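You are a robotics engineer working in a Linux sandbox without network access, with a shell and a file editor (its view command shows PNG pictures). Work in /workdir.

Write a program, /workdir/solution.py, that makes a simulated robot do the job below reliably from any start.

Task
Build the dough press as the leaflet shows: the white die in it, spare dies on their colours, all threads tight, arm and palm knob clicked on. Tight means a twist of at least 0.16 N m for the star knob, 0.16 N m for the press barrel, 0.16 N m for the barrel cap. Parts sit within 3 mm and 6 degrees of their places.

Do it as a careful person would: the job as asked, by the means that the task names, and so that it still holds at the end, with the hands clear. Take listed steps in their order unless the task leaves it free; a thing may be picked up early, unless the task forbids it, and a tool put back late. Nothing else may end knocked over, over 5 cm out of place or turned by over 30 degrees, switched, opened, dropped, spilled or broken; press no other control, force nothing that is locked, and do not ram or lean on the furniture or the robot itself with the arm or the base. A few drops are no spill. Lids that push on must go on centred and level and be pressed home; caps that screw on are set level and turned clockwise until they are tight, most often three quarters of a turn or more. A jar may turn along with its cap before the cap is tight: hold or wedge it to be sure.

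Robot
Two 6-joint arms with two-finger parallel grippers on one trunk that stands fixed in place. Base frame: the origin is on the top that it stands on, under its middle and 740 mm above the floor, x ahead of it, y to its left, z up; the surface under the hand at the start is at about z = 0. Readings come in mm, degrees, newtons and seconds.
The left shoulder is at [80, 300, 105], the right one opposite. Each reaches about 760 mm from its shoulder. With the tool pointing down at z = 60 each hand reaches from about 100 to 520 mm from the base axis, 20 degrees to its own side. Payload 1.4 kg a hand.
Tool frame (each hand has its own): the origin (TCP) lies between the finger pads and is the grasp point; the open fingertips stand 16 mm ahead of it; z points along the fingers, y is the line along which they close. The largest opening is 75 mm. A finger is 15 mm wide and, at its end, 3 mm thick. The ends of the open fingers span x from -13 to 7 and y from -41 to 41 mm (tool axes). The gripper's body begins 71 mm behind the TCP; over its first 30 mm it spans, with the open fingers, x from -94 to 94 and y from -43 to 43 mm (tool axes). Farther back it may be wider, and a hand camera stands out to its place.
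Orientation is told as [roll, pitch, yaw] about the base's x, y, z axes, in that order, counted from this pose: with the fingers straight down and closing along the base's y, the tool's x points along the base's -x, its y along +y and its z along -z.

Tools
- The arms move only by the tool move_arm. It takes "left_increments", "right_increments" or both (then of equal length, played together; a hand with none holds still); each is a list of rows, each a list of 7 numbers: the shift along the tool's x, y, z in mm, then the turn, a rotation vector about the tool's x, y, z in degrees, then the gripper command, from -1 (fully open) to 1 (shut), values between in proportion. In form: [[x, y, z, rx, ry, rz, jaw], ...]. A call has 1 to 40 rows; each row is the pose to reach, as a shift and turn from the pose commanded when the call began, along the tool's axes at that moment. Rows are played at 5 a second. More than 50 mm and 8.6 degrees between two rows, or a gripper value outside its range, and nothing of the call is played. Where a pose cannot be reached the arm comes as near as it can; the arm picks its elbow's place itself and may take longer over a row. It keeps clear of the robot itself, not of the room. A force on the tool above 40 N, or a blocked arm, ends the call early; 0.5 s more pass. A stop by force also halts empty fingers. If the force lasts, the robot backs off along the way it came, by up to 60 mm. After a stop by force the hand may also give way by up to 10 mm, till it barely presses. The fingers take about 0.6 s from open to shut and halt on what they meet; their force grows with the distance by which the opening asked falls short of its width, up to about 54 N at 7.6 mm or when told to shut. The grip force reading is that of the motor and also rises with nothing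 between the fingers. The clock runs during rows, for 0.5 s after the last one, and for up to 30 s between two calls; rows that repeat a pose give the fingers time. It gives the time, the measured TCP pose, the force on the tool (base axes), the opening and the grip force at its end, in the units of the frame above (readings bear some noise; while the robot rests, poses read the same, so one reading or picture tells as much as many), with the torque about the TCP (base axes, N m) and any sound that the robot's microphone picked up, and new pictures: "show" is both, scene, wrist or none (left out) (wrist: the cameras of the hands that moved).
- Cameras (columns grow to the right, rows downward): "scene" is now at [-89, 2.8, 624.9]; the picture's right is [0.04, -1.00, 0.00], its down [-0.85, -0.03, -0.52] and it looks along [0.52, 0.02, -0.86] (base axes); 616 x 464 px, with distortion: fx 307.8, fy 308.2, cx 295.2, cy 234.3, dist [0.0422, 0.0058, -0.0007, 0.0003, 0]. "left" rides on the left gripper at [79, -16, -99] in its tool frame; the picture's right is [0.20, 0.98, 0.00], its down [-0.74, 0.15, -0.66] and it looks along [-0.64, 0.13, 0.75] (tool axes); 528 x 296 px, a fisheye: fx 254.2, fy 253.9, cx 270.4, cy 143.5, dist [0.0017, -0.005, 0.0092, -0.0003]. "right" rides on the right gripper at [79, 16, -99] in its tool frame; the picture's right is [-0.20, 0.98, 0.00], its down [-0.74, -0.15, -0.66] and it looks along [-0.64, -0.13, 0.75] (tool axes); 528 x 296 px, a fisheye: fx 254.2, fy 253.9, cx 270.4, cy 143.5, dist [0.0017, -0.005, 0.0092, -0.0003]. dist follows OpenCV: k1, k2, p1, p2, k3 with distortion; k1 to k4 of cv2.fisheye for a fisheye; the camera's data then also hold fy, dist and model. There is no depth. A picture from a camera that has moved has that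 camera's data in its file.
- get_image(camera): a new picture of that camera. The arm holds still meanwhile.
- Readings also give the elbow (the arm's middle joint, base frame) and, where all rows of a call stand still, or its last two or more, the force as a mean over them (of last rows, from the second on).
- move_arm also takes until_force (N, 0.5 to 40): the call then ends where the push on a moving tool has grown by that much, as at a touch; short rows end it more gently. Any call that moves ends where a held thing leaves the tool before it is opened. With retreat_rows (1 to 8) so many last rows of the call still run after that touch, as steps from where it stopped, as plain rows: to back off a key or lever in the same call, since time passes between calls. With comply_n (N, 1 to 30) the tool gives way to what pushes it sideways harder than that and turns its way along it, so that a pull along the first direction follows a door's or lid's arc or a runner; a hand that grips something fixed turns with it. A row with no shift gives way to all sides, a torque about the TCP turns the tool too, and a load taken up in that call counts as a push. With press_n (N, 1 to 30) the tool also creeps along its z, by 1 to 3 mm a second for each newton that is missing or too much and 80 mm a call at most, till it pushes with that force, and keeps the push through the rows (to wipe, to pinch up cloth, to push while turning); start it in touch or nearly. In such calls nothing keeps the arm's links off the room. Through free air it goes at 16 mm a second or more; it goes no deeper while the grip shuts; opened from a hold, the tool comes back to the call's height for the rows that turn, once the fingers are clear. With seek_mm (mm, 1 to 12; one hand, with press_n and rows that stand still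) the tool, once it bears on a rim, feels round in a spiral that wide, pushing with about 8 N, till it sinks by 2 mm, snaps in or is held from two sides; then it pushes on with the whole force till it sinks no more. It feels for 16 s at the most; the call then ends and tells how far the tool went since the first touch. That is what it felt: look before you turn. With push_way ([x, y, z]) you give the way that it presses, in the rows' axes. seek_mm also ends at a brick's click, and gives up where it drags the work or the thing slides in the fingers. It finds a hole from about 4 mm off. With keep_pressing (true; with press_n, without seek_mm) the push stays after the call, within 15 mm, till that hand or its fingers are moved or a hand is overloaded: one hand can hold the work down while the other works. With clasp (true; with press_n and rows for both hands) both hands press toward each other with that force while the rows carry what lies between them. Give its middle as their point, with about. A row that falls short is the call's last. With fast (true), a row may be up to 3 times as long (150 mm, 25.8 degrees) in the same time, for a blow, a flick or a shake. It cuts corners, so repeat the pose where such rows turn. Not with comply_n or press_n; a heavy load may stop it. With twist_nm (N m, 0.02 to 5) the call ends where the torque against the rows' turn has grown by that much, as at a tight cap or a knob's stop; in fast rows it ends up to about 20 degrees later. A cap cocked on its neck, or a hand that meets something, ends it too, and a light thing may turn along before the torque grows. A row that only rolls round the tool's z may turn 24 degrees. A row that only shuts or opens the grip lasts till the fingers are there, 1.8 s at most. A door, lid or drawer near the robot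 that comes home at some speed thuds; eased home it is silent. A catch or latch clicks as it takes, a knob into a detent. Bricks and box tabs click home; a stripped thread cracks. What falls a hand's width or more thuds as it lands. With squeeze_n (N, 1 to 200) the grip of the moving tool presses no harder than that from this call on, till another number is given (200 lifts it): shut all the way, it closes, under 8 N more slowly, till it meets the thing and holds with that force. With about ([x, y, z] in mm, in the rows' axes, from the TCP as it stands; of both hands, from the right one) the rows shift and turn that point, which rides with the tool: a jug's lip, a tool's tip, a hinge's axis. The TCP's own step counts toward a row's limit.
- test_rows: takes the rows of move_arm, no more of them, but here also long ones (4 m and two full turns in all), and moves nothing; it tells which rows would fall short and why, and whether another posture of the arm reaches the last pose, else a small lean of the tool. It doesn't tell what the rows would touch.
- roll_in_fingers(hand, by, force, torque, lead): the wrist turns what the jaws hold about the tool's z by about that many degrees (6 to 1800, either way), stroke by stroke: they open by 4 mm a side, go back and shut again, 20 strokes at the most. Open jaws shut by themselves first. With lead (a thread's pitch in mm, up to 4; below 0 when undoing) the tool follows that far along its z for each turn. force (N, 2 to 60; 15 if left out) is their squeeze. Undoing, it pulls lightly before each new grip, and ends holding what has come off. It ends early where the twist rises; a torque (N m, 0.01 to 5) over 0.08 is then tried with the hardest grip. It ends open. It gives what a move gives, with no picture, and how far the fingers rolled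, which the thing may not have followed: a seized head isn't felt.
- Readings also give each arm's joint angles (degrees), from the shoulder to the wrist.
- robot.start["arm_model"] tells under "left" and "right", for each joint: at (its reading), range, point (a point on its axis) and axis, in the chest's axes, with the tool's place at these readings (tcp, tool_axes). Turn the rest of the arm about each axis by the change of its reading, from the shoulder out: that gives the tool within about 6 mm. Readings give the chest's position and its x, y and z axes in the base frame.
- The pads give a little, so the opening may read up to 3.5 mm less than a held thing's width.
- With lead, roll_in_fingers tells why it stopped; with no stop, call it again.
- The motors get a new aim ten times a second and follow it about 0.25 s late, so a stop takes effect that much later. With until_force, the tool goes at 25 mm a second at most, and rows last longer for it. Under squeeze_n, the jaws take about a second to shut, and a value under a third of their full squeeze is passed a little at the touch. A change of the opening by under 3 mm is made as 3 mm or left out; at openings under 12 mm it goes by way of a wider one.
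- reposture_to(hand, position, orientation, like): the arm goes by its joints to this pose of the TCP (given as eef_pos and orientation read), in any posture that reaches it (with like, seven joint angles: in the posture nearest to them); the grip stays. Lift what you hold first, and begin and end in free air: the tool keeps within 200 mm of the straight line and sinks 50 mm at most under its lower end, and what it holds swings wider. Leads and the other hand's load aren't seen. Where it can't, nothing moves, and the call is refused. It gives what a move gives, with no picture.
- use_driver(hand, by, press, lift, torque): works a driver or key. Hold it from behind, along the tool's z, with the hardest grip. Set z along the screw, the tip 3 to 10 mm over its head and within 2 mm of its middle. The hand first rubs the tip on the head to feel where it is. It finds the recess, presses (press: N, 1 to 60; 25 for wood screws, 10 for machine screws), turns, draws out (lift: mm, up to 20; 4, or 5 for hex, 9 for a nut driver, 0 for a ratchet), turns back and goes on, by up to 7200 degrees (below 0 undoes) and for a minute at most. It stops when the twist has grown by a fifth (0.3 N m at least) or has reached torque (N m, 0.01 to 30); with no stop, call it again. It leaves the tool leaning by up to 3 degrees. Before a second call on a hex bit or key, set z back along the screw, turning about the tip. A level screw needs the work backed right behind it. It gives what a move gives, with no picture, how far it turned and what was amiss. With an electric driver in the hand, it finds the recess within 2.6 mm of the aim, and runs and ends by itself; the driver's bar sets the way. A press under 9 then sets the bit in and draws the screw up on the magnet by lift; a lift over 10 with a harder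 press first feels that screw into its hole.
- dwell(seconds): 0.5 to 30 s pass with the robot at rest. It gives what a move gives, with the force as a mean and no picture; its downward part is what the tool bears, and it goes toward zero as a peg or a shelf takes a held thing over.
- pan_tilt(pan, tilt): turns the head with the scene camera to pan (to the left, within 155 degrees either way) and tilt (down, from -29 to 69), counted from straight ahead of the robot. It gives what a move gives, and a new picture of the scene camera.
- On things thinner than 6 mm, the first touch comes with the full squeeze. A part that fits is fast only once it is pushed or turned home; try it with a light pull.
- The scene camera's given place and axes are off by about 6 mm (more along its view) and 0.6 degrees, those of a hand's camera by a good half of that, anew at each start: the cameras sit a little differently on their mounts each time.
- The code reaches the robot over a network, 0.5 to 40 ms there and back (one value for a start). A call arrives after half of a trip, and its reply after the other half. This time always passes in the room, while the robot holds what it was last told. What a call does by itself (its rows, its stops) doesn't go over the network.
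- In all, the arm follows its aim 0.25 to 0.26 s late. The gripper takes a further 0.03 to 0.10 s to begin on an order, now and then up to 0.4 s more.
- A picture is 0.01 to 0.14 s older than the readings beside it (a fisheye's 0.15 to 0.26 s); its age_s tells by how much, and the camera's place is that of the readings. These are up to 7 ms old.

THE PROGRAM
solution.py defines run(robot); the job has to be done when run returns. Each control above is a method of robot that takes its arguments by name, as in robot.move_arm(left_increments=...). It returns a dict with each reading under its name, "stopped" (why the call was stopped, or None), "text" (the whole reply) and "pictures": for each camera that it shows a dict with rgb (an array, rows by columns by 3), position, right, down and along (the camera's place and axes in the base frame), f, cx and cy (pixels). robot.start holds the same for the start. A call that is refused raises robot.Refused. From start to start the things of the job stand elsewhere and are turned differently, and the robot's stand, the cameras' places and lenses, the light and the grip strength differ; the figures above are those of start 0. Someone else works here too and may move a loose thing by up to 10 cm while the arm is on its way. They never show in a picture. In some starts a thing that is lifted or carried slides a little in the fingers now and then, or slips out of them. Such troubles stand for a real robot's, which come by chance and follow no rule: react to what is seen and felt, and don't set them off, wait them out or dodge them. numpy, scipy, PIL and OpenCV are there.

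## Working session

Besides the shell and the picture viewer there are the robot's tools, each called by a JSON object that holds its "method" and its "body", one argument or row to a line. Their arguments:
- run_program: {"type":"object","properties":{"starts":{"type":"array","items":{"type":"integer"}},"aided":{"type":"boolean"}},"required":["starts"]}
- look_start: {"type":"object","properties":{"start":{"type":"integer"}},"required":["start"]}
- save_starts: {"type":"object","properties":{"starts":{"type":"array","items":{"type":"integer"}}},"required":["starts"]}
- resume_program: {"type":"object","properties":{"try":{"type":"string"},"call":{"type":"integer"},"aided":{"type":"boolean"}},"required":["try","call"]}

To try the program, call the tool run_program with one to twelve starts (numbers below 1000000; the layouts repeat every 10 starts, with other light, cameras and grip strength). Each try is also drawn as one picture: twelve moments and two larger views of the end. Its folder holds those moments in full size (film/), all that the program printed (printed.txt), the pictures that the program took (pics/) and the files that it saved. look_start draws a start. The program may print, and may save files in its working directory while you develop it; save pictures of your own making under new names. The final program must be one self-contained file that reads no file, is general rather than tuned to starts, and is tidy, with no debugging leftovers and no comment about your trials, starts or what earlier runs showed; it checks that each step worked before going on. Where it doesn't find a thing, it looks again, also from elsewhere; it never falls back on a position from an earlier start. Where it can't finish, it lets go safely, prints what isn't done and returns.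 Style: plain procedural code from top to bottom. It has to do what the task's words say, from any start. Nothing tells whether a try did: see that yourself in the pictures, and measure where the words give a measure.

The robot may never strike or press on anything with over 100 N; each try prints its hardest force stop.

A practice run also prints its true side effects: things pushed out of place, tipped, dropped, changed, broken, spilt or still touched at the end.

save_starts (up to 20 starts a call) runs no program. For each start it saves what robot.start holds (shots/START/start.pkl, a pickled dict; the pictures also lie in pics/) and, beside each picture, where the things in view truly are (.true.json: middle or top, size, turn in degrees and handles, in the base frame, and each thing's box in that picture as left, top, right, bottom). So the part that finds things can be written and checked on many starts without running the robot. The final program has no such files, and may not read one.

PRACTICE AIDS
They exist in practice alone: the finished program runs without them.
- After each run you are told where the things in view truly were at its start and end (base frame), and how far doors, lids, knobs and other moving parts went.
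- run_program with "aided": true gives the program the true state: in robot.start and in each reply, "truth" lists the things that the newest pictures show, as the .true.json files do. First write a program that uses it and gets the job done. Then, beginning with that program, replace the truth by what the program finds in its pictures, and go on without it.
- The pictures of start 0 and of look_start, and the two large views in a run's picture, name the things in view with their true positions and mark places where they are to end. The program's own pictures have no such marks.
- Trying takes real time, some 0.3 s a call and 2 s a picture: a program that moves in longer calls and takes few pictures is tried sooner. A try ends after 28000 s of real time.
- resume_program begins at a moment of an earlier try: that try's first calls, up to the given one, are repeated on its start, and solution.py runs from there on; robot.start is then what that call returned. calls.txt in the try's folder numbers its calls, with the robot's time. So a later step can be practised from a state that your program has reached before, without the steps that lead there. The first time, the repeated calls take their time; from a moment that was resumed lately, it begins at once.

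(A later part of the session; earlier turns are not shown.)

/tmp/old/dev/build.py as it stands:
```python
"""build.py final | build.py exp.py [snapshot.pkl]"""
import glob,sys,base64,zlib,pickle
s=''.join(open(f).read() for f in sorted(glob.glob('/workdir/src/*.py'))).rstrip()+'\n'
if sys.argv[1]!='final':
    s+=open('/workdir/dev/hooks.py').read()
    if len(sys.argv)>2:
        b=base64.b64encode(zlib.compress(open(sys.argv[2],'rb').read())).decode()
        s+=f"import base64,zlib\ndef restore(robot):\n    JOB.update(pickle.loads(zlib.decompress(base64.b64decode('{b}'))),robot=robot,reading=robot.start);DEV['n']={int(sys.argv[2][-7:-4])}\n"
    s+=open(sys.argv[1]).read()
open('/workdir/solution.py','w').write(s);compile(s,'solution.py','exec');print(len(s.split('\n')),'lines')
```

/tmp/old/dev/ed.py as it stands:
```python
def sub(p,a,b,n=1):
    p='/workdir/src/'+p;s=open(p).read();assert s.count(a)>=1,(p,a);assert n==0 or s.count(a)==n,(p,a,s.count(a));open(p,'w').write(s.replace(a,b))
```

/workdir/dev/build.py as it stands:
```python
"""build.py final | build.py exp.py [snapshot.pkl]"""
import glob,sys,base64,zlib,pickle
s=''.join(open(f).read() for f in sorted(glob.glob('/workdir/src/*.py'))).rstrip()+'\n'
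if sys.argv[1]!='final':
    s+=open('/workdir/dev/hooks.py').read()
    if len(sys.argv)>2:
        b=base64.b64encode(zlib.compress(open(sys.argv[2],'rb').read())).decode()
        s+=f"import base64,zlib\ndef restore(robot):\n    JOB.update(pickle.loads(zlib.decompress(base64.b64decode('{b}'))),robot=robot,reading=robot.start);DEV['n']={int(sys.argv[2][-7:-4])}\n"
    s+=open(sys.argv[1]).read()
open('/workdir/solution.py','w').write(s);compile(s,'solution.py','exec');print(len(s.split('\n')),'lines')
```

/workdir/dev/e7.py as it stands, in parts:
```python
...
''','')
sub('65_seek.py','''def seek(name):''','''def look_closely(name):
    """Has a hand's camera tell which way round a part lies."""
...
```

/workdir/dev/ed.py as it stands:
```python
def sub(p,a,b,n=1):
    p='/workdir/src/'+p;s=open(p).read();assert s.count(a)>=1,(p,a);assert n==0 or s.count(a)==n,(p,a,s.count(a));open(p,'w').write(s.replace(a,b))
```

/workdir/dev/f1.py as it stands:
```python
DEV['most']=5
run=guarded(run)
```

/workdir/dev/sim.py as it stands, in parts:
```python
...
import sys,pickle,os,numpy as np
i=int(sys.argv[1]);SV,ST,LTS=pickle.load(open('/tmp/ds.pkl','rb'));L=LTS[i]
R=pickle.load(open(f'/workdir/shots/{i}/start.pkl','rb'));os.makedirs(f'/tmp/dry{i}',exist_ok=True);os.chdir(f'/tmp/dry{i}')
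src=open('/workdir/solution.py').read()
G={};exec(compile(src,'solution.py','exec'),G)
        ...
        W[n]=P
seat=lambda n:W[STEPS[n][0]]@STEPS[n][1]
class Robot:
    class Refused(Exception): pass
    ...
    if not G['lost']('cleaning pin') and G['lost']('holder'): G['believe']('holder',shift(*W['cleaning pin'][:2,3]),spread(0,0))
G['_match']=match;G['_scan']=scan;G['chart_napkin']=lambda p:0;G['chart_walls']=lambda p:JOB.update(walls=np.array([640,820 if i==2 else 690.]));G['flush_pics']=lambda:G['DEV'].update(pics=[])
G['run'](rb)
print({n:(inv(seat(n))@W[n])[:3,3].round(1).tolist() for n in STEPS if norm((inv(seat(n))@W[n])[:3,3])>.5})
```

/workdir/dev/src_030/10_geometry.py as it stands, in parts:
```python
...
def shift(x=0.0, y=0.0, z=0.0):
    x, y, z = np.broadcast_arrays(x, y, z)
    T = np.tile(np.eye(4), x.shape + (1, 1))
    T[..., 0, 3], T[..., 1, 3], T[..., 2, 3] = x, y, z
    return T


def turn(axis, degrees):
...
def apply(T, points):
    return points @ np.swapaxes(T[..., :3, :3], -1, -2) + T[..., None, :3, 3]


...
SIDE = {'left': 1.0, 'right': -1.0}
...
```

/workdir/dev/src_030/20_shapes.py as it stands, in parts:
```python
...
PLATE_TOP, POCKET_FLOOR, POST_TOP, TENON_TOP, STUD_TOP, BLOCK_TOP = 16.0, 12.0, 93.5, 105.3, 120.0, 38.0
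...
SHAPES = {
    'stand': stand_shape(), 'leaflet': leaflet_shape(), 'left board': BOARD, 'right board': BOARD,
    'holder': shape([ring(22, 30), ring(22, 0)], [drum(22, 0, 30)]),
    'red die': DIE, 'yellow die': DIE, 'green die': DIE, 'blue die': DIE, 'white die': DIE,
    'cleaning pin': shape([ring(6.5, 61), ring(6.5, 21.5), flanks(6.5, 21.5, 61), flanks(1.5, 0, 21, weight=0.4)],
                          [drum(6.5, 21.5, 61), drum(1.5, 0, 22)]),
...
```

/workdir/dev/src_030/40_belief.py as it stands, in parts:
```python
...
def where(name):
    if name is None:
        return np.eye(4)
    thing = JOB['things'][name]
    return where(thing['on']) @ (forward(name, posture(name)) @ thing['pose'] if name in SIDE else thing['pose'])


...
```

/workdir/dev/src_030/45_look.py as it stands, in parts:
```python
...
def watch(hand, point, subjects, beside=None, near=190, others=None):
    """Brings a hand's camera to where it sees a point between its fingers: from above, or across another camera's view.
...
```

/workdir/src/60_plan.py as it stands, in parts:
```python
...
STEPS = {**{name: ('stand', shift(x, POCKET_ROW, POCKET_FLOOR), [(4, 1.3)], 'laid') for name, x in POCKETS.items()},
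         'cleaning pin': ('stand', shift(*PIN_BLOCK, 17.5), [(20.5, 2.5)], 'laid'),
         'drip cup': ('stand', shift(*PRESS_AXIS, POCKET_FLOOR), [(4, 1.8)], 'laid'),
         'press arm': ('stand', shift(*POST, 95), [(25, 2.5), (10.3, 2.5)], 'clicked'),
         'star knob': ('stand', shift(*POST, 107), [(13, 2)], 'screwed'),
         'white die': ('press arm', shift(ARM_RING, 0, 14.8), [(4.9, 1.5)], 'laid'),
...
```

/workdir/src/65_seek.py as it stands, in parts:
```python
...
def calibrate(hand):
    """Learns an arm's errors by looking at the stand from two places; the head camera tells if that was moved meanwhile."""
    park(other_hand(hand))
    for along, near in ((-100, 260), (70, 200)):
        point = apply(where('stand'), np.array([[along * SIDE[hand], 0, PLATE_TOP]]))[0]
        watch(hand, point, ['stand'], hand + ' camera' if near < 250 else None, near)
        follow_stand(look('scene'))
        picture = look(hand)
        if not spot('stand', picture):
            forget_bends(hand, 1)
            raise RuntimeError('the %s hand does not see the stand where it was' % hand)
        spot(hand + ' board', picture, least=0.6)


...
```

```bash
cd /workdir/dev; python3 - <<'EOF'
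from ed import sub
sub('sim.py', "i=int(sys.argv[1]);", "i=int(sys.argv[1]);seed=i;i=i%10;")
sub('sim.py', "os.makedirs(f'/tmp/dry{i}',exist_ok=True);os.chdir(f'/tmp/dry{i}')", "os.makedirs(f'/tmp/dry{seed}',exist_ok=True);os.chdir(f'/tmp/dry{seed}')")
sub('sim.py', "seat=lambda n:W[STEPS[n][0]]@STEPS[n][1]\n", '''WALLS=np.array([640,820 if i==2 else 690.])
if seed>=100:
    rng=np.random.default_rng(seed);dy=rng.choice([0,0,rng.uniform(-60,150)]) if i!=2 else rng.uniform(-100,20);WALLS=WALLS+(50*(W['left board'][0,3]>290)-20,dy)
    if 'leaflet' not in LTS[i] or W['leaflet'][0,3]==560: W['leaflet']=shift(W['left board'][0,3]+270,W['stand'][1,3])
    for n in W: W[n]=shift(0,dy)@W[n]
    W['stand']=shift(*rng.uniform(-12,12,2))@W['stand']@turn('z',rng.uniform(-3,3))
    placed=[n for n in('stand','leaflet','yellow die','cleaning pin')];hold=W['cleaning pin'][:2,3]
    for n in ['press arm','barrel']+[n for n in STEPS if n not in placed+['press arm','barrel']]:
        left=n in G['ON_THE_LEFT'];base=np.array([60,300 if left else -300]);B=W['left board' if left else 'right board'][:2,3]
        for _ in range(9999):
            p=B+rng.uniform((-280,-250),(290,230))
            if not 98<norm(p-base)<535 or (p>WALLS-60).any() or p[0]<-10 or p[1]<-440 or (left and p[0]<170) or norm(p-hold)<60: continue
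            on=[abs(apply(inv(W[b]),np.r_[p,0][None])[0,:2]).max()-125 for b in('left board','right board')]
            if min(abs(np.array(on)))<15: continue
            z=8*(min(on)<0);P=shift(*p,z)@turn('z',rng.uniform(0,360))
            P=P@shift(z=29)@turn('y',93)@shift(z=-42.5) if n=='barrel' and rng.random()<.9 else P@shift(-53.5*(n=='press arm'))
            pts=apply(P,SHAPES[n]['edges'][::3,:3])
            if min(G['distance'](SHAPES[o]['solids'],apply(inv(W[o]),pts)).min() for o in placed)>28 and G['distance'](G['TRUNK']['solids'],pts).min()>22: break
        W[n]=P;placed.append(n)
    print({n:W[n][:2,3].round().astype(int).tolist() for n in W},file=open('layout.txt','w'))
seat=lambda n:W[STEPS[n][0]]@STEPS[n][1]
''')
sub('sim.py', "walls=np.array([640,820 if i==2 else 690.])", "walls=WALLS")
sub('sim.py', "G['run'](rb)\n", "G['DEV']['most']=12;G['take_in']=lambda c,p,f=G['_take_in']:f(c,p)\nG['run'](rb)\n")
EOF
python3 build.py f1.py; export OMP_NUM_THREADS=1; seq 100 111 | xargs -P2 -I{} sh -c 'python3 sim.py {} > /tmp/s{}.txt 2>&1'; for k in $(seq 100 111); do echo "== $k"; cut -c1-160 /tmp/s$k.txt | tail -n 8; done
```

```text
2169 lines
== 100
Traceback (most recent call last):
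  File "/workdir/dev/sim.py", line 3, in <module>
    i=int(sys.argv[1]);SV,ST,LTS=pickle.load(open('/tmp/ds.pkl','rb'));L=LTS[i]
                                                                         ~~~^^^
IndexError: list index out of range
== 101
Traceback (most recent call last):
  File "/workdir/dev/sim.py", line 3, in <module>
    i=int(sys.argv[1]);SV,ST,LTS=pickle.load(open('/tmp/ds.pkl','rb'));L=LTS[i]
                                                                         ~~~^^^
IndexError: list index out of range
== 102
Traceback (most recent call last):
  File "/workdir/dev/sim.py", line 3, in <module>
    i=int(sys.argv[1]);SV,ST,LTS=pickle.load(open('/tmp/ds.pkl','rb'));L=LTS[i]
                                                                         ~~~^^^
IndexError: list index out of range
== 103
Traceback (most recent call last):
  File "/workdir/dev/sim.py", line 3, in <module>
    i=int(sys.argv[1]);SV,ST,LTS=pickle.load(open('/tmp/ds.pkl','rb'));L=LTS[i]
                                                                         ~~~^^^
IndexError: list index out of range
== 104
Traceback (most recent call last):
  File "/workdir/dev/sim.py", line 3, in <module>
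    i=int(sys.argv[1]);SV,ST,LTS=pickle.load(open('/tmp/ds.pkl','rb'));L=LTS[i]
                                                                         ~~~^^^
IndexError: list index out of range
== 105
Traceback (most recent call last):
  File "/workdir/dev/sim.py", line 3, in <module>
    i=int(sys.argv[1]);SV,ST,LTS=pickle.load(open('/tmp/ds.pkl','rb'));L=LTS[i]
                                                                         ~~~^^^
IndexError: list index out of range
== 106
Traceback (most recent call last):
  File "/workdir/dev/sim.py", line 3, in <module>
    i=int(sys.argv[1]);SV,ST,LTS=pickle.load(open('/tmp/ds.pkl','rb'));L=LTS[i]
                                                                         ~~~^^^
IndexError: list index out of range
== 107
Traceback (most recent call last):
  File "/workdir/dev/sim.py", line 3, in <module>
    i=int(sys.argv[1]);SV,ST,LTS=pickle.load(open('/tmp/ds.pkl','rb'));L=LTS[i]
                                                                         ~~~^^^
IndexError: list index out of range
== 108
Traceback (most recent call last):
  File "/workdir/dev/sim.py", line 3, in <module>
    i=int(sys.argv[1]);SV,ST,LTS=pickle.load(open('/tmp/ds.pkl','rb'));L=LTS[i]
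                                                                         ~~~^^^
IndexError: list index out of range
== 109
Traceback (most recent call last):
  File "/workdir/dev/sim.py", line 3, in <module>
    i=int(sys.argv[1]);SV,ST,LTS=pickle.load(open('/tmp/ds.pkl','rb'));L=LTS[i]
                                                                         ~~~^^^
IndexError: list index out of range
== 110
Traceback (most recent call last):
  File "/workdir/dev/sim.py", line 3, in <module>
    i=int(sys.argv[1]);SV,ST,LTS=pickle.load(open('/tmp/ds.pkl','rb'));L=LTS[i]
                                                                         ~~~^^^
IndexError: list index out of range
== 111
Traceback (most recent call last):
  File "/workdir/dev/sim.py", line 3, in <module>
    i=int(sys.argv[1]);SV,ST,LTS=pickle.load(open('/tmp/ds.pkl','rb'));L=LTS[i]
                                                                         ~~~^^^
IndexError: list index out of rangeTraceback (most recent call last):
  File "<stdin>", line 2, in <module>
  File "/workdir/dev/ed.py", line 2, in sub
    p='/workdir/src/'+p;s=open(p).read();assert s.count(a)>=1,(p,a);assert n==0 or s.count(a)==n,(p,a,s.count(a));open(p,'w').write(s.replace(a,b))
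                          ~~~~^^^
FileNotFoundError: [Errno 2] No such file or directory: '/workdir/src/sim.py'
```

```bash
cd /workdir/dev; python3 - <<'EOF'
from ed import sub
S='../dev/sim.py'
sub(S, "i=int(sys.argv[1]);", "i=int(sys.argv[1]);seed=i;i=i%10;")
sub(S, "os.makedirs(f'/tmp/dry{i}',exist_ok=True);os.chdir(f'/tmp/dry{i}')", "os.makedirs(f'/tmp/dry{seed}',exist_ok=True);os.chdir(f'/tmp/dry{seed}')")
sub(S, "seat=lambda n:W[STEPS[n][0]]@STEPS[n][1]\n", '''WALLS=np.array([640,820 if i==2 else 690.])
if seed>=100:
    rng=np.random.default_rng(seed);dy=rng.choice([0,0,rng.uniform(-60,150)]) if i!=2 else rng.uniform(-100,20);WALLS=WALLS+(50*(W['left board'][0,3]>290)-20,dy)
    if 'leaflet' not in LTS[i] or W['leaflet'][0,3]==560: W['leaflet']=shift(W['left board'][0,3]+270,W['stand'][1,3])
    for n in W: W[n]=shift(0,dy)@W[n]
    W['stand']=shift(*rng.uniform(-12,12,2))@W['stand']@turn('z',rng.uniform(-3,3))
    placed=[n for n in('stand','leaflet','yellow die','cleaning pin')];hold=W['cleaning pin'][:2,3]
    for n in ['press arm','barrel']+[n for n in STEPS if n not in placed+['press arm','barrel']]:
        left=n in G['ON_THE_LEFT'];base=np.array([60,300 if left else -300]);B=W['left board' if left else 'right board'][:2,3]
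        for _ in range(9999):
            p=B+rng.uniform((-280,-250),(290,230))
            if not 98<norm(p-base)<535 or (p>WALLS-60).any() or p[0]<-10 or p[1]<-440 or (left and p[0]<170) or norm(p-hold)<60: continue
            on=[abs(apply(inv(W[b]),np.r_[p,0][None])[0,:2]).max()-125 for b in('left board','right board')]
            if min(abs(np.array(on)))<15: continue
            z=8*(min(on)<0);P=shift(*p,z)@turn('z',rng.uniform(0,360))
            P=P@shift(z=29)@turn('y',93)@shift(z=-42.5) if n=='barrel' and rng.random()<.9 else P@shift(-53.5*(n=='press arm'))
            pts=apply(P,SHAPES[n]['edges'][::3,:3])
            if min(G['distance'](SHAPES[o]['solids'],apply(inv(W[o]),pts)).min() for o in placed)>28 and G['distance'](G['TRUNK']['solids'],pts).min()>22: break
        W[n]=P;placed.append(n)
    print({n:W[n][:2,3].round().astype(int).tolist() for n in W},file=open('layout.txt','w'))
seat=lambda n:W[STEPS[n][0]]@STEPS[n][1]
''')
sub(S, "walls=np.array([640,820 if i==2 else 690.])", "walls=WALLS")
sub(S, "G['run'](rb)\n", "G['DEV']['most']=12;G['take_in']=G['_take_in']\nG['run'](rb)\n")
EOF
export OMP_NUM_THREADS=1; seq 100 109 | xargs -P2 -I{} sh -c 'python3 sim.py {} > /tmp/s{}.txt 2>&1'; for k in $(seq 100 109); do echo "== $k"; cut -c1-160 /tmp/s$k.txt | tail -n 6; done
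```

```text
== 100
the dough press is built
[604] real 89 s, sim 807 s, cpu 87 s
{}
== 101
the dough press is built
[586] real 77 s, sim 783 s, cpu 76 s
{}
== 102
the dough press is built
[603] real 80 s, sim 796 s, cpu 80 s
{}
== 103
the dough press is built
[598] real 88 s, sim 848 s, cpu 87 s
{}
== 104
the dough press is built
[595] real 94 s, sim 794 s, cpu 92 s
{}
== 105
the dough press is built
[601] real 87 s, sim 828 s, cpu 86 s
{}
== 106
the dough press is built
[609] real 92 s, sim 819 s, cpu 91 s
{}
== 107
[42] TROUBLE ('left',) the left hand does not see the stand where it was
[46] TROUBLE ('left',) the left hand does not see the stand where it was
[56] TROUBLE ('left',) the left hand does not see the stand where it was
not done: red die, yellow die, green die, blue die, cleaning pin, drip cup, press arm, star knob, white die, barrel, plunger, barrel cap, palm knob
[59] real 5 s, sim 53 s, cpu 6 s
{'red die': [-3.5, 193.1, -12.0], 'yellow die': [-238.4, 108.8, -4.0], 'green die': [-345.5, 329.1, -12.0], 'blue die': [-568.1, 143.4, -12.0], 'cleaning pin': 
== 108
[42] TROUBLE ('left',) the left hand does not see the stand where it was
[46] TROUBLE ('left',) the left hand does not see the stand where it was
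[56] TROUBLE ('left',) the left hand does not see the stand where it was
not done: red die, yellow die, green die, blue die, cleaning pin, drip cup, press arm, star knob, white die, barrel, plunger, barrel cap, palm knob
[59] real 5 s, sim 53 s, cpu 5 s
{'red die': [-362.4, 166.2, -12.0], 'yellow die': [-251.0, 83.4, -4.0], 'green die': [-514.3, 5.5, -12.0], 'blue die': [-403.1, 164.4, -4.0], 'cleaning pin': [-
== 109
the dough press is built
[593] real 92 s, sim 789 s, cpu 90 s
{}
```

```bash
cd /tmp; cat dry107/layout.txt dry108/layout.txt; grep -v "withdraw" dry107/log.txt | cut -c1-180 | sed -n 1,60p
```

```text
{'stand': [212, 180], 'green die': [477, 511], 'white die': [352, 480], 'red die': [356, 293], 'blue die': [281, 655], 'yellow die': [260, 455], 'drip cup': [460, 589], 'cleaning pin': [183, 373], 'plunger': [466, -323], 'press arm': [359, -334], 'star knob': [345, 51], 'barrel': [130, -94], 'barrel cap': [521, -130], 'palm knob': [78, -122], 'left board': [260, 455], 'right board': [260, -130], 'leaflet': [530, 174]}
{'stand': [216, 215], 'green die': [184, 697], 'white die': [223, 592], 'red die': [345, 675], 'blue die': [341, 518], 'yellow die': [260, 499], 'drip cup': [440, 675], 'cleaning pin': [183, 417], 'plunger': [551, -159], 'press arm': [305, -29], 'star knob': [436, -42], 'barrel': [317, -139], 'barrel cap': [33, 121], 'palm knob': [311, -311], 'left board': [260, 499], 'right board': [281, -86], 'leaflet': [527, 215]}
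[0 0s] spot left left  True m 0.90 n 50 s 0.0 d [-0.  0. -0.  0. -0.  0.] 
[0 0s] spot right right True m 0.90 n 50 s 0.0 d [-0. -0.  0. -0.  0.  0.] 
[0 0s] SCAN scene camera {'stand': array([212.1, 179.8,  64.3])}
[0 0s] SCAN scene camera {'leaflet': array([501. , 174.2, 132.5]), 'left board': array([260. , 455.2,   8. ]), 'right board': array([ 260. , -129.8,    8. ])}
[0 0s] >> survey
[1 1s]    repo l 0  [397.6 294.2 130.5] e [ 1. 25. 73. 82. 89.  1.] F [0.6, -0.6, -0.4] [0.0, 0.04, -0.01] op 74.9 
[2 4s]    move l 10 {'fast': True} [349.2 300.8 514.6] e [  0. -35.  95.  15.  90.   0.] F [0.6, -0.6, -0.4] [0, 0, 0.05] op 75.0 
[3 4s]    repo r 0  [ 396.3 -294.4  127.2] e [ 1. 25. 73. 82. 89.  1.] F [-1.0, -0.5, 0.7] [0.03, 0.03, 0.0] op 74.9 
[4 7s]    move r 10 {'fast': True} [ 349.2 -300.9  514.5] e [  0. -35.  95.  15.  90.   0.] F [-1.0, -0.5, 0.7] [0, 0, 0.05] op 75.0 
[5 8s]    pan_ r 0 {'pan': 25.0, 'tilt': 58.0} [ 349.6 -298.2  514.3] e [  0. -35.  95.  15.  90.   0.] F [-1.0, -0.5, 0.7] [0, 0, 0.05] op 75.0 
[5 8s] spot stand scene True m 0.90 n 50 s 0.0 d [ 0. -0.  0. -0.  0. -0.] 
[5 8s] SCAN scene camera {'red die': array([355.7, 292.5,   5.8]), 'yellow die': array([260. , 455.2,  13.8]), 'green die': array([477. , 511.4,   5.8]), 'blue die': array([280.9, 
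[6 9s]    pan_ r 0 {'pan': 21.323413373588078, 'tilt': 57.0} [ 349.6 -298.2  514.3] e [  0. -35.  95.  15.  90.   0.] F [-1.0, -0.5, 0.7] [0, 0, 0.05] op 75.0 
[6 9s] spot stand scene True m 0.90 n 50 s 0.0 d [-0. -0.  0.  0. -0.  0.] 
[6 9s] << survey 
[6 9s] >> calibrate right
[6 9s] >> watch right . . . 260
[7 10s]    repo r 0  [ 349.4 -299.5  514.4] e [  0. -35.  95.  15.  90.   0.] F [-1.0, -0.5, 0.7] [0, 0, 0.05] op 75.0 
[8 14s]    move r 15 {'fast': True} [234.8  24.3 138.8] e [42. 27. 79. 75. 51. 29.] F [-1.0, -0.5, 0.7] [0, 0, 0.05] op 75.0 
[8 14s] << watch right . . . 260 True
[9 14s] spot stand scene True m 0.90 n 50 s 0.0 d [ 0. -0.  0.  0. -0. -0.] 
[10 14s] spot stand right True m 0.90 n 50 s 0.1 d [-0.1  1.8 -0.1  0.7  0.   0. ] 
[10 14s] spot right board right True m 0.90 n 50 s 0.0 d [ 0.1 -0.   0.5  0.1 -0.1 -0. ] 
[10 14s] >> watch right . . right camera 200
[11 16s]    move r 10 {'fast': True} [170.5 142.2  78.4] e [ 74.  15. 105.  18.  85.  -1.] F [-1.0, -0.5, 0.7] [0, 0, 0.05] op 75.0 
[11 16s] << watch right . . right camera 200 True
[12 16s] spot stand scene True m 0.90 n 50 s 0.0 d [-0. -0. -0. -0. -0. -0.] 
[13 16s] spot stand right True m 0.90 n 50 s 0.4 d [ 1.3  0.2 -2.7  0.  -0.4  0.3] 
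[13 16s] spot right board right None  d [0. 0. 0. 0. 0. 0.] 
[13 16s] << calibrate right 
[13 16s] >> calibrate left
[14 20s]    move r 15 {'fast': True} [ 351.  -301.7  515.2] e [  0. -35.  95.  15.  90.  -0.] F [-1.0, -0.5, 0.7] [0, 0, 0.05] op 75.0 
[14 20s] >> watch left . . . 260
[14 20s] << watch left . . . 260 False
[15 20s] spot stand scene True m 0.90 n 50 s 0.0 d [ 0. -0. -0. -0.  0. -0.] 
[16 20s] spot stand left  None  d [-0.  0.  0.  0.  0.  0.] 
[16 20s] TROUBLE ('left',) the left hand does not see the stand where it was
[16 20s] >> survey
[17 20s]    pan_ r 0 {'pan': 25.0, 'tilt': 58.0} [ 351.8 -299.1  514. ] e [  0. -35.  95.  15.  90.  -0.] F [-1.0, -0.5, 0.7] [0, 0, 0.05] op 75.0 
[17 20s] spot stand scene True m 0.90 n 50 s 0.0 d [ 0. -0. -0. -0.  0. -0.] 
[18 22s]    pan_ r 0 {'pan': 21.2752629592635, 'tilt': 57.0} [ 351.9 -299.1  514. ] e [  0. -35.  95.  15.  90.  -0.] F [-1.0, -0.5, 0.7] [0, 0, 0.05] op 75.0 
[18 22s] spot stand scene True m 0.90 n 50 s 0.0 d [ 0. -0. -0. -0.  0. -0.] 
[18 22s] << survey 
[18 22s] >> calibrate left
[18 22s] >> watch left . . . 260
[18 22s] << watch left . . . 260 False
[19 22s] spot stand scene True m 0.90 n 50 s 0.0 d [ 0. -0. -0. -0.  0. -0.] 
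[20 22s] spot stand left  None  d [-0.  0.  0. -0.  0. -0.] 
[20 22s] TROUBLE ('left',) the left hand does not see the stand where it was
[20 22s] >> survey
[21 22s]    pan_ r 0 {'pan': 25.0, 'tilt': 58.0} [ 351.9 -299.1  514. ] e [  0. -35.  95.  15.  90.  -0.] F [-1.0, -0.5, 0.7] [0, 0, 0.05] op 75.0 
[21 22s] spot stand scene True m 0.90 n 50 s 0.0 d [ 0. -0. -0. -0.  0. -0.] 
[22 24s]    pan_ r 0 {'pan': 21.273090740777665, 'tilt': 57.0} [ 351.9 -299.1  514. ] e [  0. -35.  95.  15.  90.  -0.] F [-1.0, -0.5, 0.7] [0, 0, 0.05] op 75.0 
[22 24s] spot stand scene True m 0.90 n 50 s 0.0 d [ 0. -0. -0. -0.  0. -0.] 
[22 24s] << survey 
[22 24s] >> calibrate left
[22 24s] >> watch left . . . 260
[22 24s] << watch left . . . 260 False
[23 24s] spot stand scene True m 0.90 n 50 s 0.0 d [-0.  0. -0. -0.  0. -0.] 
[24 24s] spot stand left  None  d [-0.  0.  0.  0. -0.  0.] 
```

```bash
cd /workdir/dev; python3 - <<'EOF'
from ed import sub
sub('65_seek.py', """        point = apply(where('stand'), np.array([[along * SIDE[hand], 0, PLATE_TOP]]))[0]
        watch(hand, point, ['stand'], hand + ' camera' if near < 250 else None, near)
""", """        for point in apply(where('stand'), np.array([(way * along * SIDE[hand], 0, PLATE_TOP) for way in (1, 0, -1)])):
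            if watch(hand, point, ['stand'], hand + ' camera' if near < 250 else None, near):
                break
""")
S='../dev/sim.py'
sub(S, "    placed=[n for n in(", """    if seed>=200:
        W['stand']=shift(np.clip(W['stand'][0,3]+rng.uniform(-100,100),135,W['leaflet'][0,3]-175)-W['stand'][0,3],rng.uniform(-15,15))@W['stand']@turn('z',rng.uniform(-12,12))
    placed=[n for n in(""")
EOF
python3 build.py f1.py; export OMP_NUM_THREADS=1; (echo 107; echo 108; seq 200 209) | xargs -P2 -I{} sh -c 'python3 sim.py {} > /tmp/s{}.txt 2>&1'; for k in 107 108 $(seq 200 209); do echo "== $k $(cut -c1-22 /tmp/dry$k/layout.txt)"; cut -c1-160 /tmp/s$k.txt | tail -n 6; done
```

```text
2170 lines
== 107 {'stand': [212, 180], 
[532] TROUBLE ('barrel cap',) missed the barrel cap
the dough press is built
[641] real 88 s, sim 875 s, cpu 86 s
{}
== 108 {'stand': [216, 215], 
the dough press is built
[613] real 84 s, sim 811 s, cpu 84 s
{}
== 200 {'stand': [237, 89], '
the dough press is built
[595] real 82 s, sim 831 s, cpu 81 s
{}
== 201 {'stand': [237, 68], '
the dough press is built
[597] real 91 s, sim 830 s, cpu 89 s
{}
== 202 {'stand': [241, 183], 
the dough press is built
[619] real 76 s, sim 824 s, cpu 75 s
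{}
== 203 {'stand': [346, 193], 
the dough press is built
[601] real 74 s, sim 804 s, cpu 73 s
{}
== 204 {'stand': [228, 126], 
the dough press is built
[601] real 78 s, sim 839 s, cpu 77 s
{}
== 205 {'stand': [169, 81], '
the dough press is built
[597] real 74 s, sim 862 s, cpu 72 s
{}
== 206 {'stand': [228, 214], 
[503] TROUBLE ('barrel cap',) missed the barrel cap
the dough press is built
[612] real 73 s, sim 846 s, cpu 71 s
{}
== 207 {'stand': [217, 110], 
the dough press is built
[615] real 86 s, sim 859 s, cpu 84 s
{}
== 208 {'stand': [276, 251], 
the dough press is built
[600] real 78 s, sim 814 s, cpu 77 s
{}
== 209 {'stand': [348, 83], '
the dough press is built
[622] real 84 s, sim 824 s, cpu 83 s
{}
```

```bash
cd /tmp; awk -F'[][ ]' '$2>=490 && $2<=504' dry206/log.txt | grep -v "spot\|agree" | cut -c1-200 | tail -22; awk -F'[][ ]' '$2>=522 && $2<=533' dry107/log.txt | grep -v "spot\|agree" | cut -c1-200 | tail -16
```

```text
[490 678s]    move l 9 {'fast': False} [262.1 192.8 206.2] e [ 36. -31. 114.  61. 107.  21.] F [0.5, -1.6, -0.1] [0, 0, 0.05] op 59 
[490 678s]       want [-0.  -0.   7.5] got [-0.4 -0.6  6.4] tilt [0.2 0.2] f [ 0.   0.  -0.3] lead [-0.4 -1.   0.6 -1.6  0.9  0.6]
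[492 678s]   == STUDY barrel cap [-0.5 -0.6  6.4] tilt [0.2 0.3] sd [0.36, 0.35, 0.28] barrel cap c=None yaw None tilt None (call None)
[492 678s] << feel_in barrel cap left 340.0 12 2 
[493 679s]    move l 3 {'fast': False} [263.6 191.9 206.6] e [ 36. -30. 112.  62. 107.  21.] F [0.5, -1.6, -0.1] [0, 0, 0.05] op 59 
[493 679s]       want [-0.5 -0.7  5.9] got [0.3 0.4 6.4] tilt [1.3 1.3] f [ 0  0 -2] lead [-0.4 -2.5  2.6 -1.9  0.6  0.6]
[494 680s]    move l 4 {'fast': False} [264.9 190.9 201.4] e [ 36. -27. 111.  64. 107.  21.] F [0.5, -1.6, -0.1] [0, 0, 0.05] op 59 
[494 680s]       want [0.3 0.4 5.9] got [0.6 0.7 0.9] tilt [3.7 3.4] f [ 0  0 -4] lead [-0.4 -4.1  4.1 -1.8  0.3  0.6]
[496 680s]   == STUDY barrel cap [0.1 0.1 0.1] tilt [3.8 3.6] sd [0.36, 0.35, 0.28] barrel cap c=None yaw None tilt None (call None)
[497 683s]    move r 11 {'fast': True} [ 352.3 -299.8  515.5] e [  0. -35.  95.  15.  90.  -0.] F [0.4, -0.2, 0.1] [0, 0, 0.05] op 75.0 
[498 684s]    move l 1 {'fast': False, 'squeeze_n': 22} [264.1 191.6 206.6] e [ 36. -27. 110.  64. 107.  21.] F [0.5, -1.6, -0.1] [0, 0, 0.05] op 59 
[499 687s]    move l 14 {'fast': False, 'twist_nm': 0.3} [268.4 198.6 205.4] e [  9. -19. 105.  77.  53. -64.] F [0.5, -1.6, -0.1] [0, 0, 0.05] op 59 
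[499 687s]       swing -70 short 0.4 [-0.1 -0.2  5.2] h 0.0 tq [0, 0, 0.05] grip 0.0 
[500 688s]    move l 1 {'fast': False, 'squeeze_n': 200} [267.8 197.7 205.4] e [  9. -19. 105.  77.  53. -64.] F [0.5, -1.6, -0.1] [0, 0, 0.05] op 75.0 
[501 690s]    move l 11 {'fast': True} [263.1 187.7 197.3] e [ 46. -16. 104.  81. 129.  73.] F [0.5, -1.6, -0.1] [0, 0, 0.05] op 75.0 
[502 691s]    move l 1 {'fast': False} [263.3 188.7 197.1] e [ 46. -16. 104.  81. 129.  73.] F [0.5, -1.6, -0.1] [0, 0, 0.05] op 75.0 
[503 692s]    move l 1 {'fast': False, 'squeeze_n': 22} [263.3 188.3 197.2] e [ 46. -16. 104.  81. 129.  73.] F [0.5, -1.6, -0.1] [0, 0, 0.05] op 8.8 
[503 692s] TROUBLE ('barrel cap',) missed the barrel cap
[503 692s] >> withdraw left
[504 692s]    move l 1 {'fast': False} [263.3 188.3 197.2] e [ 46. -16. 104.  81. 129.  73.] F [0.5, -1.6, -0.1] [0, 0, 0.05] op 8.8 
[522 708s]    move l 3 {'fast': False} [244.7 153.9 206.6] e [ 46. -29. 112.  61. 106.  19.] F [0.6, -0.6, -0.4] [0, 0, 0.05] op 59 
[522 708s]       want [-0.7 -0.5  5.8] got [0.3 0.3 6.4] tilt [1.5 1.2] f [ 0  0 -2] lead [ 0.4 -2.6  2.7 -2.   0.6  0.6]
[523 709s]    move l 4 {'fast': False} [245.8 152.7 201.4] e [ 46. -26. 110.  63. 106.  20.] F [0.6, -0.6, -0.4] [0, 0, 0.05] op 59 
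[523 709s]       want [0.3 0.3 5.9] got [0.6 0.7 0.9] tilt [4.  3.3] f [ 0  0 -4] lead [ 0.3 -4.2  4.2 -1.9  0.3  0.6]
[525 709s]   == STUDY barrel cap [0.1 0.1 0.1] tilt [4.1 3.5] sd [0.34, 0.37, 0.28] barrel cap c=None yaw None tilt None (call None)
[526 712s]    move r 11 {'fast': True} [ 352.3 -299.7  514.7] e [  0. -35.  95.  15.  90.  -0.] F [-1.0, -0.5, 0.7] [0, 0, 0.05] op 75.0 
[527 713s]    move l 1 {'fast': False, 'squeeze_n': 22} [245.1 153.5 206.6] e [ 46. -27. 110.  63. 106.  20.] F [0.6, -0.6, -0.4] [0, 0, 0.05] op 59 
[528 716s]    move l 14 {'fast': False, 'twist_nm': 0.3} [250.7 159.6 205.4] e [ 20. -17. 103.  78.  53. -66.] F [0.6, -0.6, -0.4] [0, 0, 0.05] op 59 
[528 716s]       swing -70 short 0.0 [ 0.  -0.3  5.2] h 0.0 tq [0, 0, 0.05] grip 0.2 
[529 717s]    move l 1 {'fast': False, 'squeeze_n': 200} [250.  158.9 205.4] e [ 20. -17. 103.  78.  53. -66.] F [0.6, -0.6, -0.4] [0, 0, 0.05] op 75.0 
[530 719s]    move l 11 {'fast': True} [243.2 149.9 197.2] e [ 56. -16. 104.  79. 128.  71.] F [0.6, -0.6, -0.4] [0, 0, 0.05] op 75.0 
[531 720s]    move l 1 {'fast': False} [243.7 150.8 197. ] e [ 56. -16. 104.  79. 128.  71.] F [0.6, -0.6, -0.4] [0, 0, 0.05] op 75.0 
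[532 721s]    move l 1 {'fast': False, 'squeeze_n': 22} [243.5 150.4 197.1] e [ 56. -16. 104.  79. 128.  71.] F [0.6, -0.6, -0.4] [0, 0, 0.05] op 8.8 
[532 721s] TROUBLE ('barrel cap',) missed the barrel cap
[532 721s] >> withdraw left
[533 721s]    move l 1 {'fast': False} [243.5 150.4 197.1] e [ 56. -16. 104.  79. 128.  71.] F [0.6, -0.6, -0.4] [0, 0, 0.05] op 8.8 
```

```bash
cd /workdir; for f in runs/*/log.txt; do grep -H -B3 "slipped out" $f | grep "left the tool\|TROUBLE\| move" | tail -n 2 | cut -c1-250; done | head -40; awk -F'[][ ]' '$2>=215 && $2<=240' runs/030_start285/log.txt | grep -v "agree\|spot stand\|withdraw" | cut -c1-220
```

```text
runs/021_start210/log.txt-[179 287s]    move l 13 {'fast': False} [386.4   5.5 134.2] e [ 36.  11.  98.  33.  65. -38.] F [0.4, 0.2, 1.0] [0.01, 0.01, 0.03] op 0.0 stopped in row 5 (left hand): the held thing left the tool; the commanded pose is now 
runs/021_start210/log.txt:[179 287s] TROUBLE ('press arm',) the press arm slipped out of the fingers
runs/022_start223/log.txt-[499 941s]    move l 13 {'fast': True} [306.3 -74.6 251.4] e [56.  9. 75. 48. 86. -3.] F [0.1, -0.6, -0.6] [0.0, -0.02, 0.01] op 0.0 stopped in row 6 (left hand): the held thing left the tool; the commanded pose is now the m
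runs/022_start223/log.txt:[499 941s] TROUBLE ('plunger',) the plunger slipped out of the fingers
runs/023_start230/log.txt-[340 759s]    move r 8 {'fast': True} [375.3 -28.2 131.3] e [ 44.   8.  98.  37.  90. -22.] F [-4.7, -4.7, -2.3] [-0.18, -0.01, -0.04] op 48.4 
runs/023_start230/log.txt:[340 759s] TROUBLE ('star knob',) the star knob slipped out of the fingers
runs/023_start235/log.txt-[351 850s]    move l 8 {'fast': False} [295.2  62.6 184.9] e [ 44.  -7. 102.  52.  89.   1.] F [2.8, -1.6, 3.3] [-0.16, -0.04, -0.11] op 48.9 
runs/023_start235/log.txt:[351 850s] TROUBLE ('star knob',) the star knob slipped out of the fingers
runs/023_start237/log.txt-[420 1283s]    move r 5 {'fast': True} [ 522.1 -293.1  179.9] e [ -3.   7. 100.  23.  77. -13.] F [6.1, -1.5, 3.7] [-0.14, 0.13, -0.04] op 66.7 
runs/023_start237/log.txt:[420 1283s] TROUBLE ('barrel',) the barrel slipped out of the fingers
runs/023_start238/log.txt-[399 1266s]    move l 8 {'fast': True} [301.6 114.  222. ] e [ 24. -27. 120.  34.  64.  -3.] F [1.9, 0.1, 4.0] [0.09, 0.14, 0.08] op 52.5 
runs/023_start238/log.txt:[399 1266s] TROUBLE ('palm knob',) the palm knob slipped out of the fingers
runs/027_start256/log.txt-[620 1172s]    move r 15 {'fast': False} [ 469.3 -170.3  259.3] e [16.  0. 91. 34. 89.  1.] F [0.3, -0.7, 0.0] [0.0, 0.01, -0.04] op 0.0 stopped in row 5 (right hand): the held thing left the tool; the commanded pose is now 
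runs/027_start256/log.txt:[620 1172s] TROUBLE ('plunger',) the plunger slipped out of the fingers
runs/028_start265/log.txt-[499 779s]    move r 5 {'fast': False} [ 285.1 -271.8   55.6] e [  9.   1. 119.  59.  88. -14.] F [0.7, -0.3, 0.5] [0.04, 0.04, -0.01] op 0.0 stopped in row 5 (right hand): the held thing left the tool; the commanded pose is
runs/028_start265/log.txt:[499 779s] TROUBLE ('press arm',) the press arm slipped out of the fingers
runs/030_start285/log.txt-[221 377s]    move r 10 {'fast': True} [ 281.  -157.6   74.9] e [ 27.   1. 114.  60.  90.  44.] F [-0.1, 0.2, 0.0] [0.0, -0.01, 0.0] op 0.0 stopped in row 5 (right hand): the held thing left the tool; the commanded pose is n
runs/030_start285/log.txt:[221 377s] TROUBLE ('press arm',) the press arm slipped out of the fingers
[215 366s] spot press arm right True m 0.86 n 413 s 0.3 d [-0.7 -1.4  0.5  0.  -0.2 -0. ] err [ 0.3 -2.4  0.6] tilt 0/0
[216 368s]    move r 4 {'fast': False} [ 286.2 -273.    42.7] e [  9.   2. 121.  56.  88. -15.] F [5.0, 2.4, 0.4] [0.05, 0.07, -0.03] op 74.9 
[217 369s]    move r 4 {'fast': False} [ 286.  -272.1   32.2] e [  9.   3. 123.  54.  88. -15.] F [0.0, -0.9, 2.0] [0.07, 0.06, 0.06] op 74.9 
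[218 370s]    move r 3 {'fast': False} [ 287.3 -271.4   28.1] e [  9.   3. 124.  52.  88. -14.] F [0.1, -0.5, 2.7] [-0.11, 0.08, 0.06] op 74.9 
[219 372s]    move r 1 {'fast': False, 'squeeze_n': 200} [ 287.1 -272.2   28.1] e [  9.   3. 124.  52.  88. -14.] F [-1.0, -0.1, 3.9] [-0.03, -0.06, 0.07] op 31.7 
[219 372s] << grasp press arm right . True
[220 373s]    move r 5 {'fast': False} [ 286.6 -271.8   57.7] e [  9.   1. 119.  59.  88. -14.] F [-0.5, -0.8, -5.3] [-0.1, 0.0, 0.03] op 31.7 
[220 373s] >> set_down press arm right .
[221 377s]    move r 10 {'fast': True} [ 281.  -157.6   74.9] e [ 27.   1. 114.  60.  90.  44.] F [-0.1, 0.2, 0.0] [0.0, -0.01, 0.0] op 0.0 stopped in row 5 (right hand): the held thing left the tool; the commanded pose 
[221 377s] TROUBLE ('press arm',) the press arm slipped out of the fingers
[222 378s]    repo r 0  [ 281.2 -158.5   75.2] e [ 27.   1. 114.  60.  90.  44.] F [0.0, -0.9, 0.4] [0.01, -0.03, -0.01] op 0.0 
[223 378s]    move r 1 {'fast': False} [ 281.4 -159.    75.4] e [ 27.   1. 114.  60.  90.  44.] F [-1.5, 0.1, -0.5] [-0.02, -0.01, -0.03] op 0.0 
[224 379s]    move r 1 {'fast': False, 'squeeze_n': 200} [ 281.5 -159.2   75.4] e [ 27.   1. 114.  60.  90.  44.] F [0.2, -0.6, -0.8] [-0.02, -0.03, -0.01] op 17.9 
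[225 382s]    move r 11 {'fast': True} [ 348.5 -299.   519.9] e [ -0. -36.  94.  15.  88.  -2.] F [-0.1, 1.4, -2.9] [0.08, 0.14, -0.07] op 17.9 
[225 382s] >> survey
[226 383s]    pan_ r 0 {'pan': 25.0, 'tilt': 58.0} [ 349.1 -298.4  520.3] e [ -0. -36.  94.  15.  87.  -2.] F [-0.7, 2.1, -4.2] [0.08, 0.12, -0.07] op 17.9 
[226 383s] SCAN scene camera {'press arm': [1.0, -1.0]}
[227 390s]    pan_ r 0 {'pan': 2.241226370808924, 'tilt': 57.0} [ 348.6 -298.8  521.5] e [ -1. -36.  94.  15.  87.  -2.] F [-0.2, 2.8, -2.9] [0.1, 0.12, -0.05] op 17.9 
[227 390s] << survey 
[227 390s] >> fit_part press arm
[227 390s] SNAP press arm
[227 390s] >> look_closely press arm
[227 390s] >> watch right . .
[228 392s]    repo r 0  [ 348.2 -298.8  521.6] e [ -0. -36.  94.  15.  88.  -2.] F [0.4, -0.4, -0.6] [0.02, 0.04, 0.01] op 17.9 
[229 395s]    move r 14 {'fast': True} [ 340.1 -236.2  107.5] e [ 0. 17. 93. 76. 66. -6.] F [-5.6, 0.1, -2.0] [-0.11, -0.07, -0.01] op 74.9 
[229 395s] << watch right . . True
[230 395s] SCAN right camera {'press arm': [0.0, -2.0]}
[230 395s] << look_closely press arm False
[230 395s] >> plan press arm
[230 395s] >> body_cost right press arm .
[231 395s]   test every row is in reach
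[231 395s] << body_cost right press arm . 0
[231 395s] << plan press arm ('right', 0, 66, '(251.6 -125.2 8.0 | 0.0 0.0 yaw -30.0)')
[231 395s] >> grasp press arm right .
[232 402s]    move r 7 {'fast': True} [ 375.  -208.6   62.9] e [12. 20. 95. 64. 87. 27.] F [0.2, -0.3, 2.8] [0.05, 0.1, 0.06] op 74.9 
[233 402s] spot press arm right True m 0.82 n 365 s 0.7 d [ 1.6  0.  -1.  -0.5 -0.3  0.4] err [ 1.3 -0.9 -0.4] tilt 1/0
[234 404s]    move r 4 {'fast': False} [ 378.3 -210.7   49.1] e [12. 22. 96. 61. 88. 27.] F [0.0, -1.1, 3.1] [0.08, 0.08, 0.06] op 74.9 
[235 406s]    move r 6 {'fast': False} [ 378.5 -211.2   31.4] e [12. 23. 99. 57. 88. 27.] F [-0.2, -1.2, 3.1] [0.04, 0.07, -0.05] op 74.9 
[236 407s]    move r 3 {'fast': False} [ 377.5 -207.7   27.5] e [ 12.  23. 100.  56.  88.  27.] F [-1.5, -1.3, 2.4] [-0.07, 0.03, 0.05] op 74.9 
[237 408s]    move r 1 {'fast': False, 'squeeze_n': 200} [ 377.3 -209.1   26.3] e [ 12.  23. 100.  56.  88.  27.] F [0.1, -1.8, 4.4] [0.05, -0.04, 0.04] op 65.0 
[237 408s] << grasp press arm right . True
[238 410s]    move r 5 {'fast': False} [ 377.3 -208.7   53.4] e [12. 22. 95. 62. 88. 28.] F [0.1, -0.6, -4.6] [-0.02, -0.11, 0.04] op 65.0 
[238 410s] >> set_down press arm right .
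[239 413s]    move r 8 {'fast': True} [ 328.3 -168.8   53.7] e [ 18.   9. 111.  59.  88.  71.] F [-0.3, 1.5, 1.6] [0.01, 0.03, 0.05] op 65.0 
[240 413s] spot press arm right True m 0.82 n 345 s 0.2 d [-0.3 -0.4  0.9  0.4  0.3  0.4] err [ 0.9 -0.6  0.1] tilt 1/1
```

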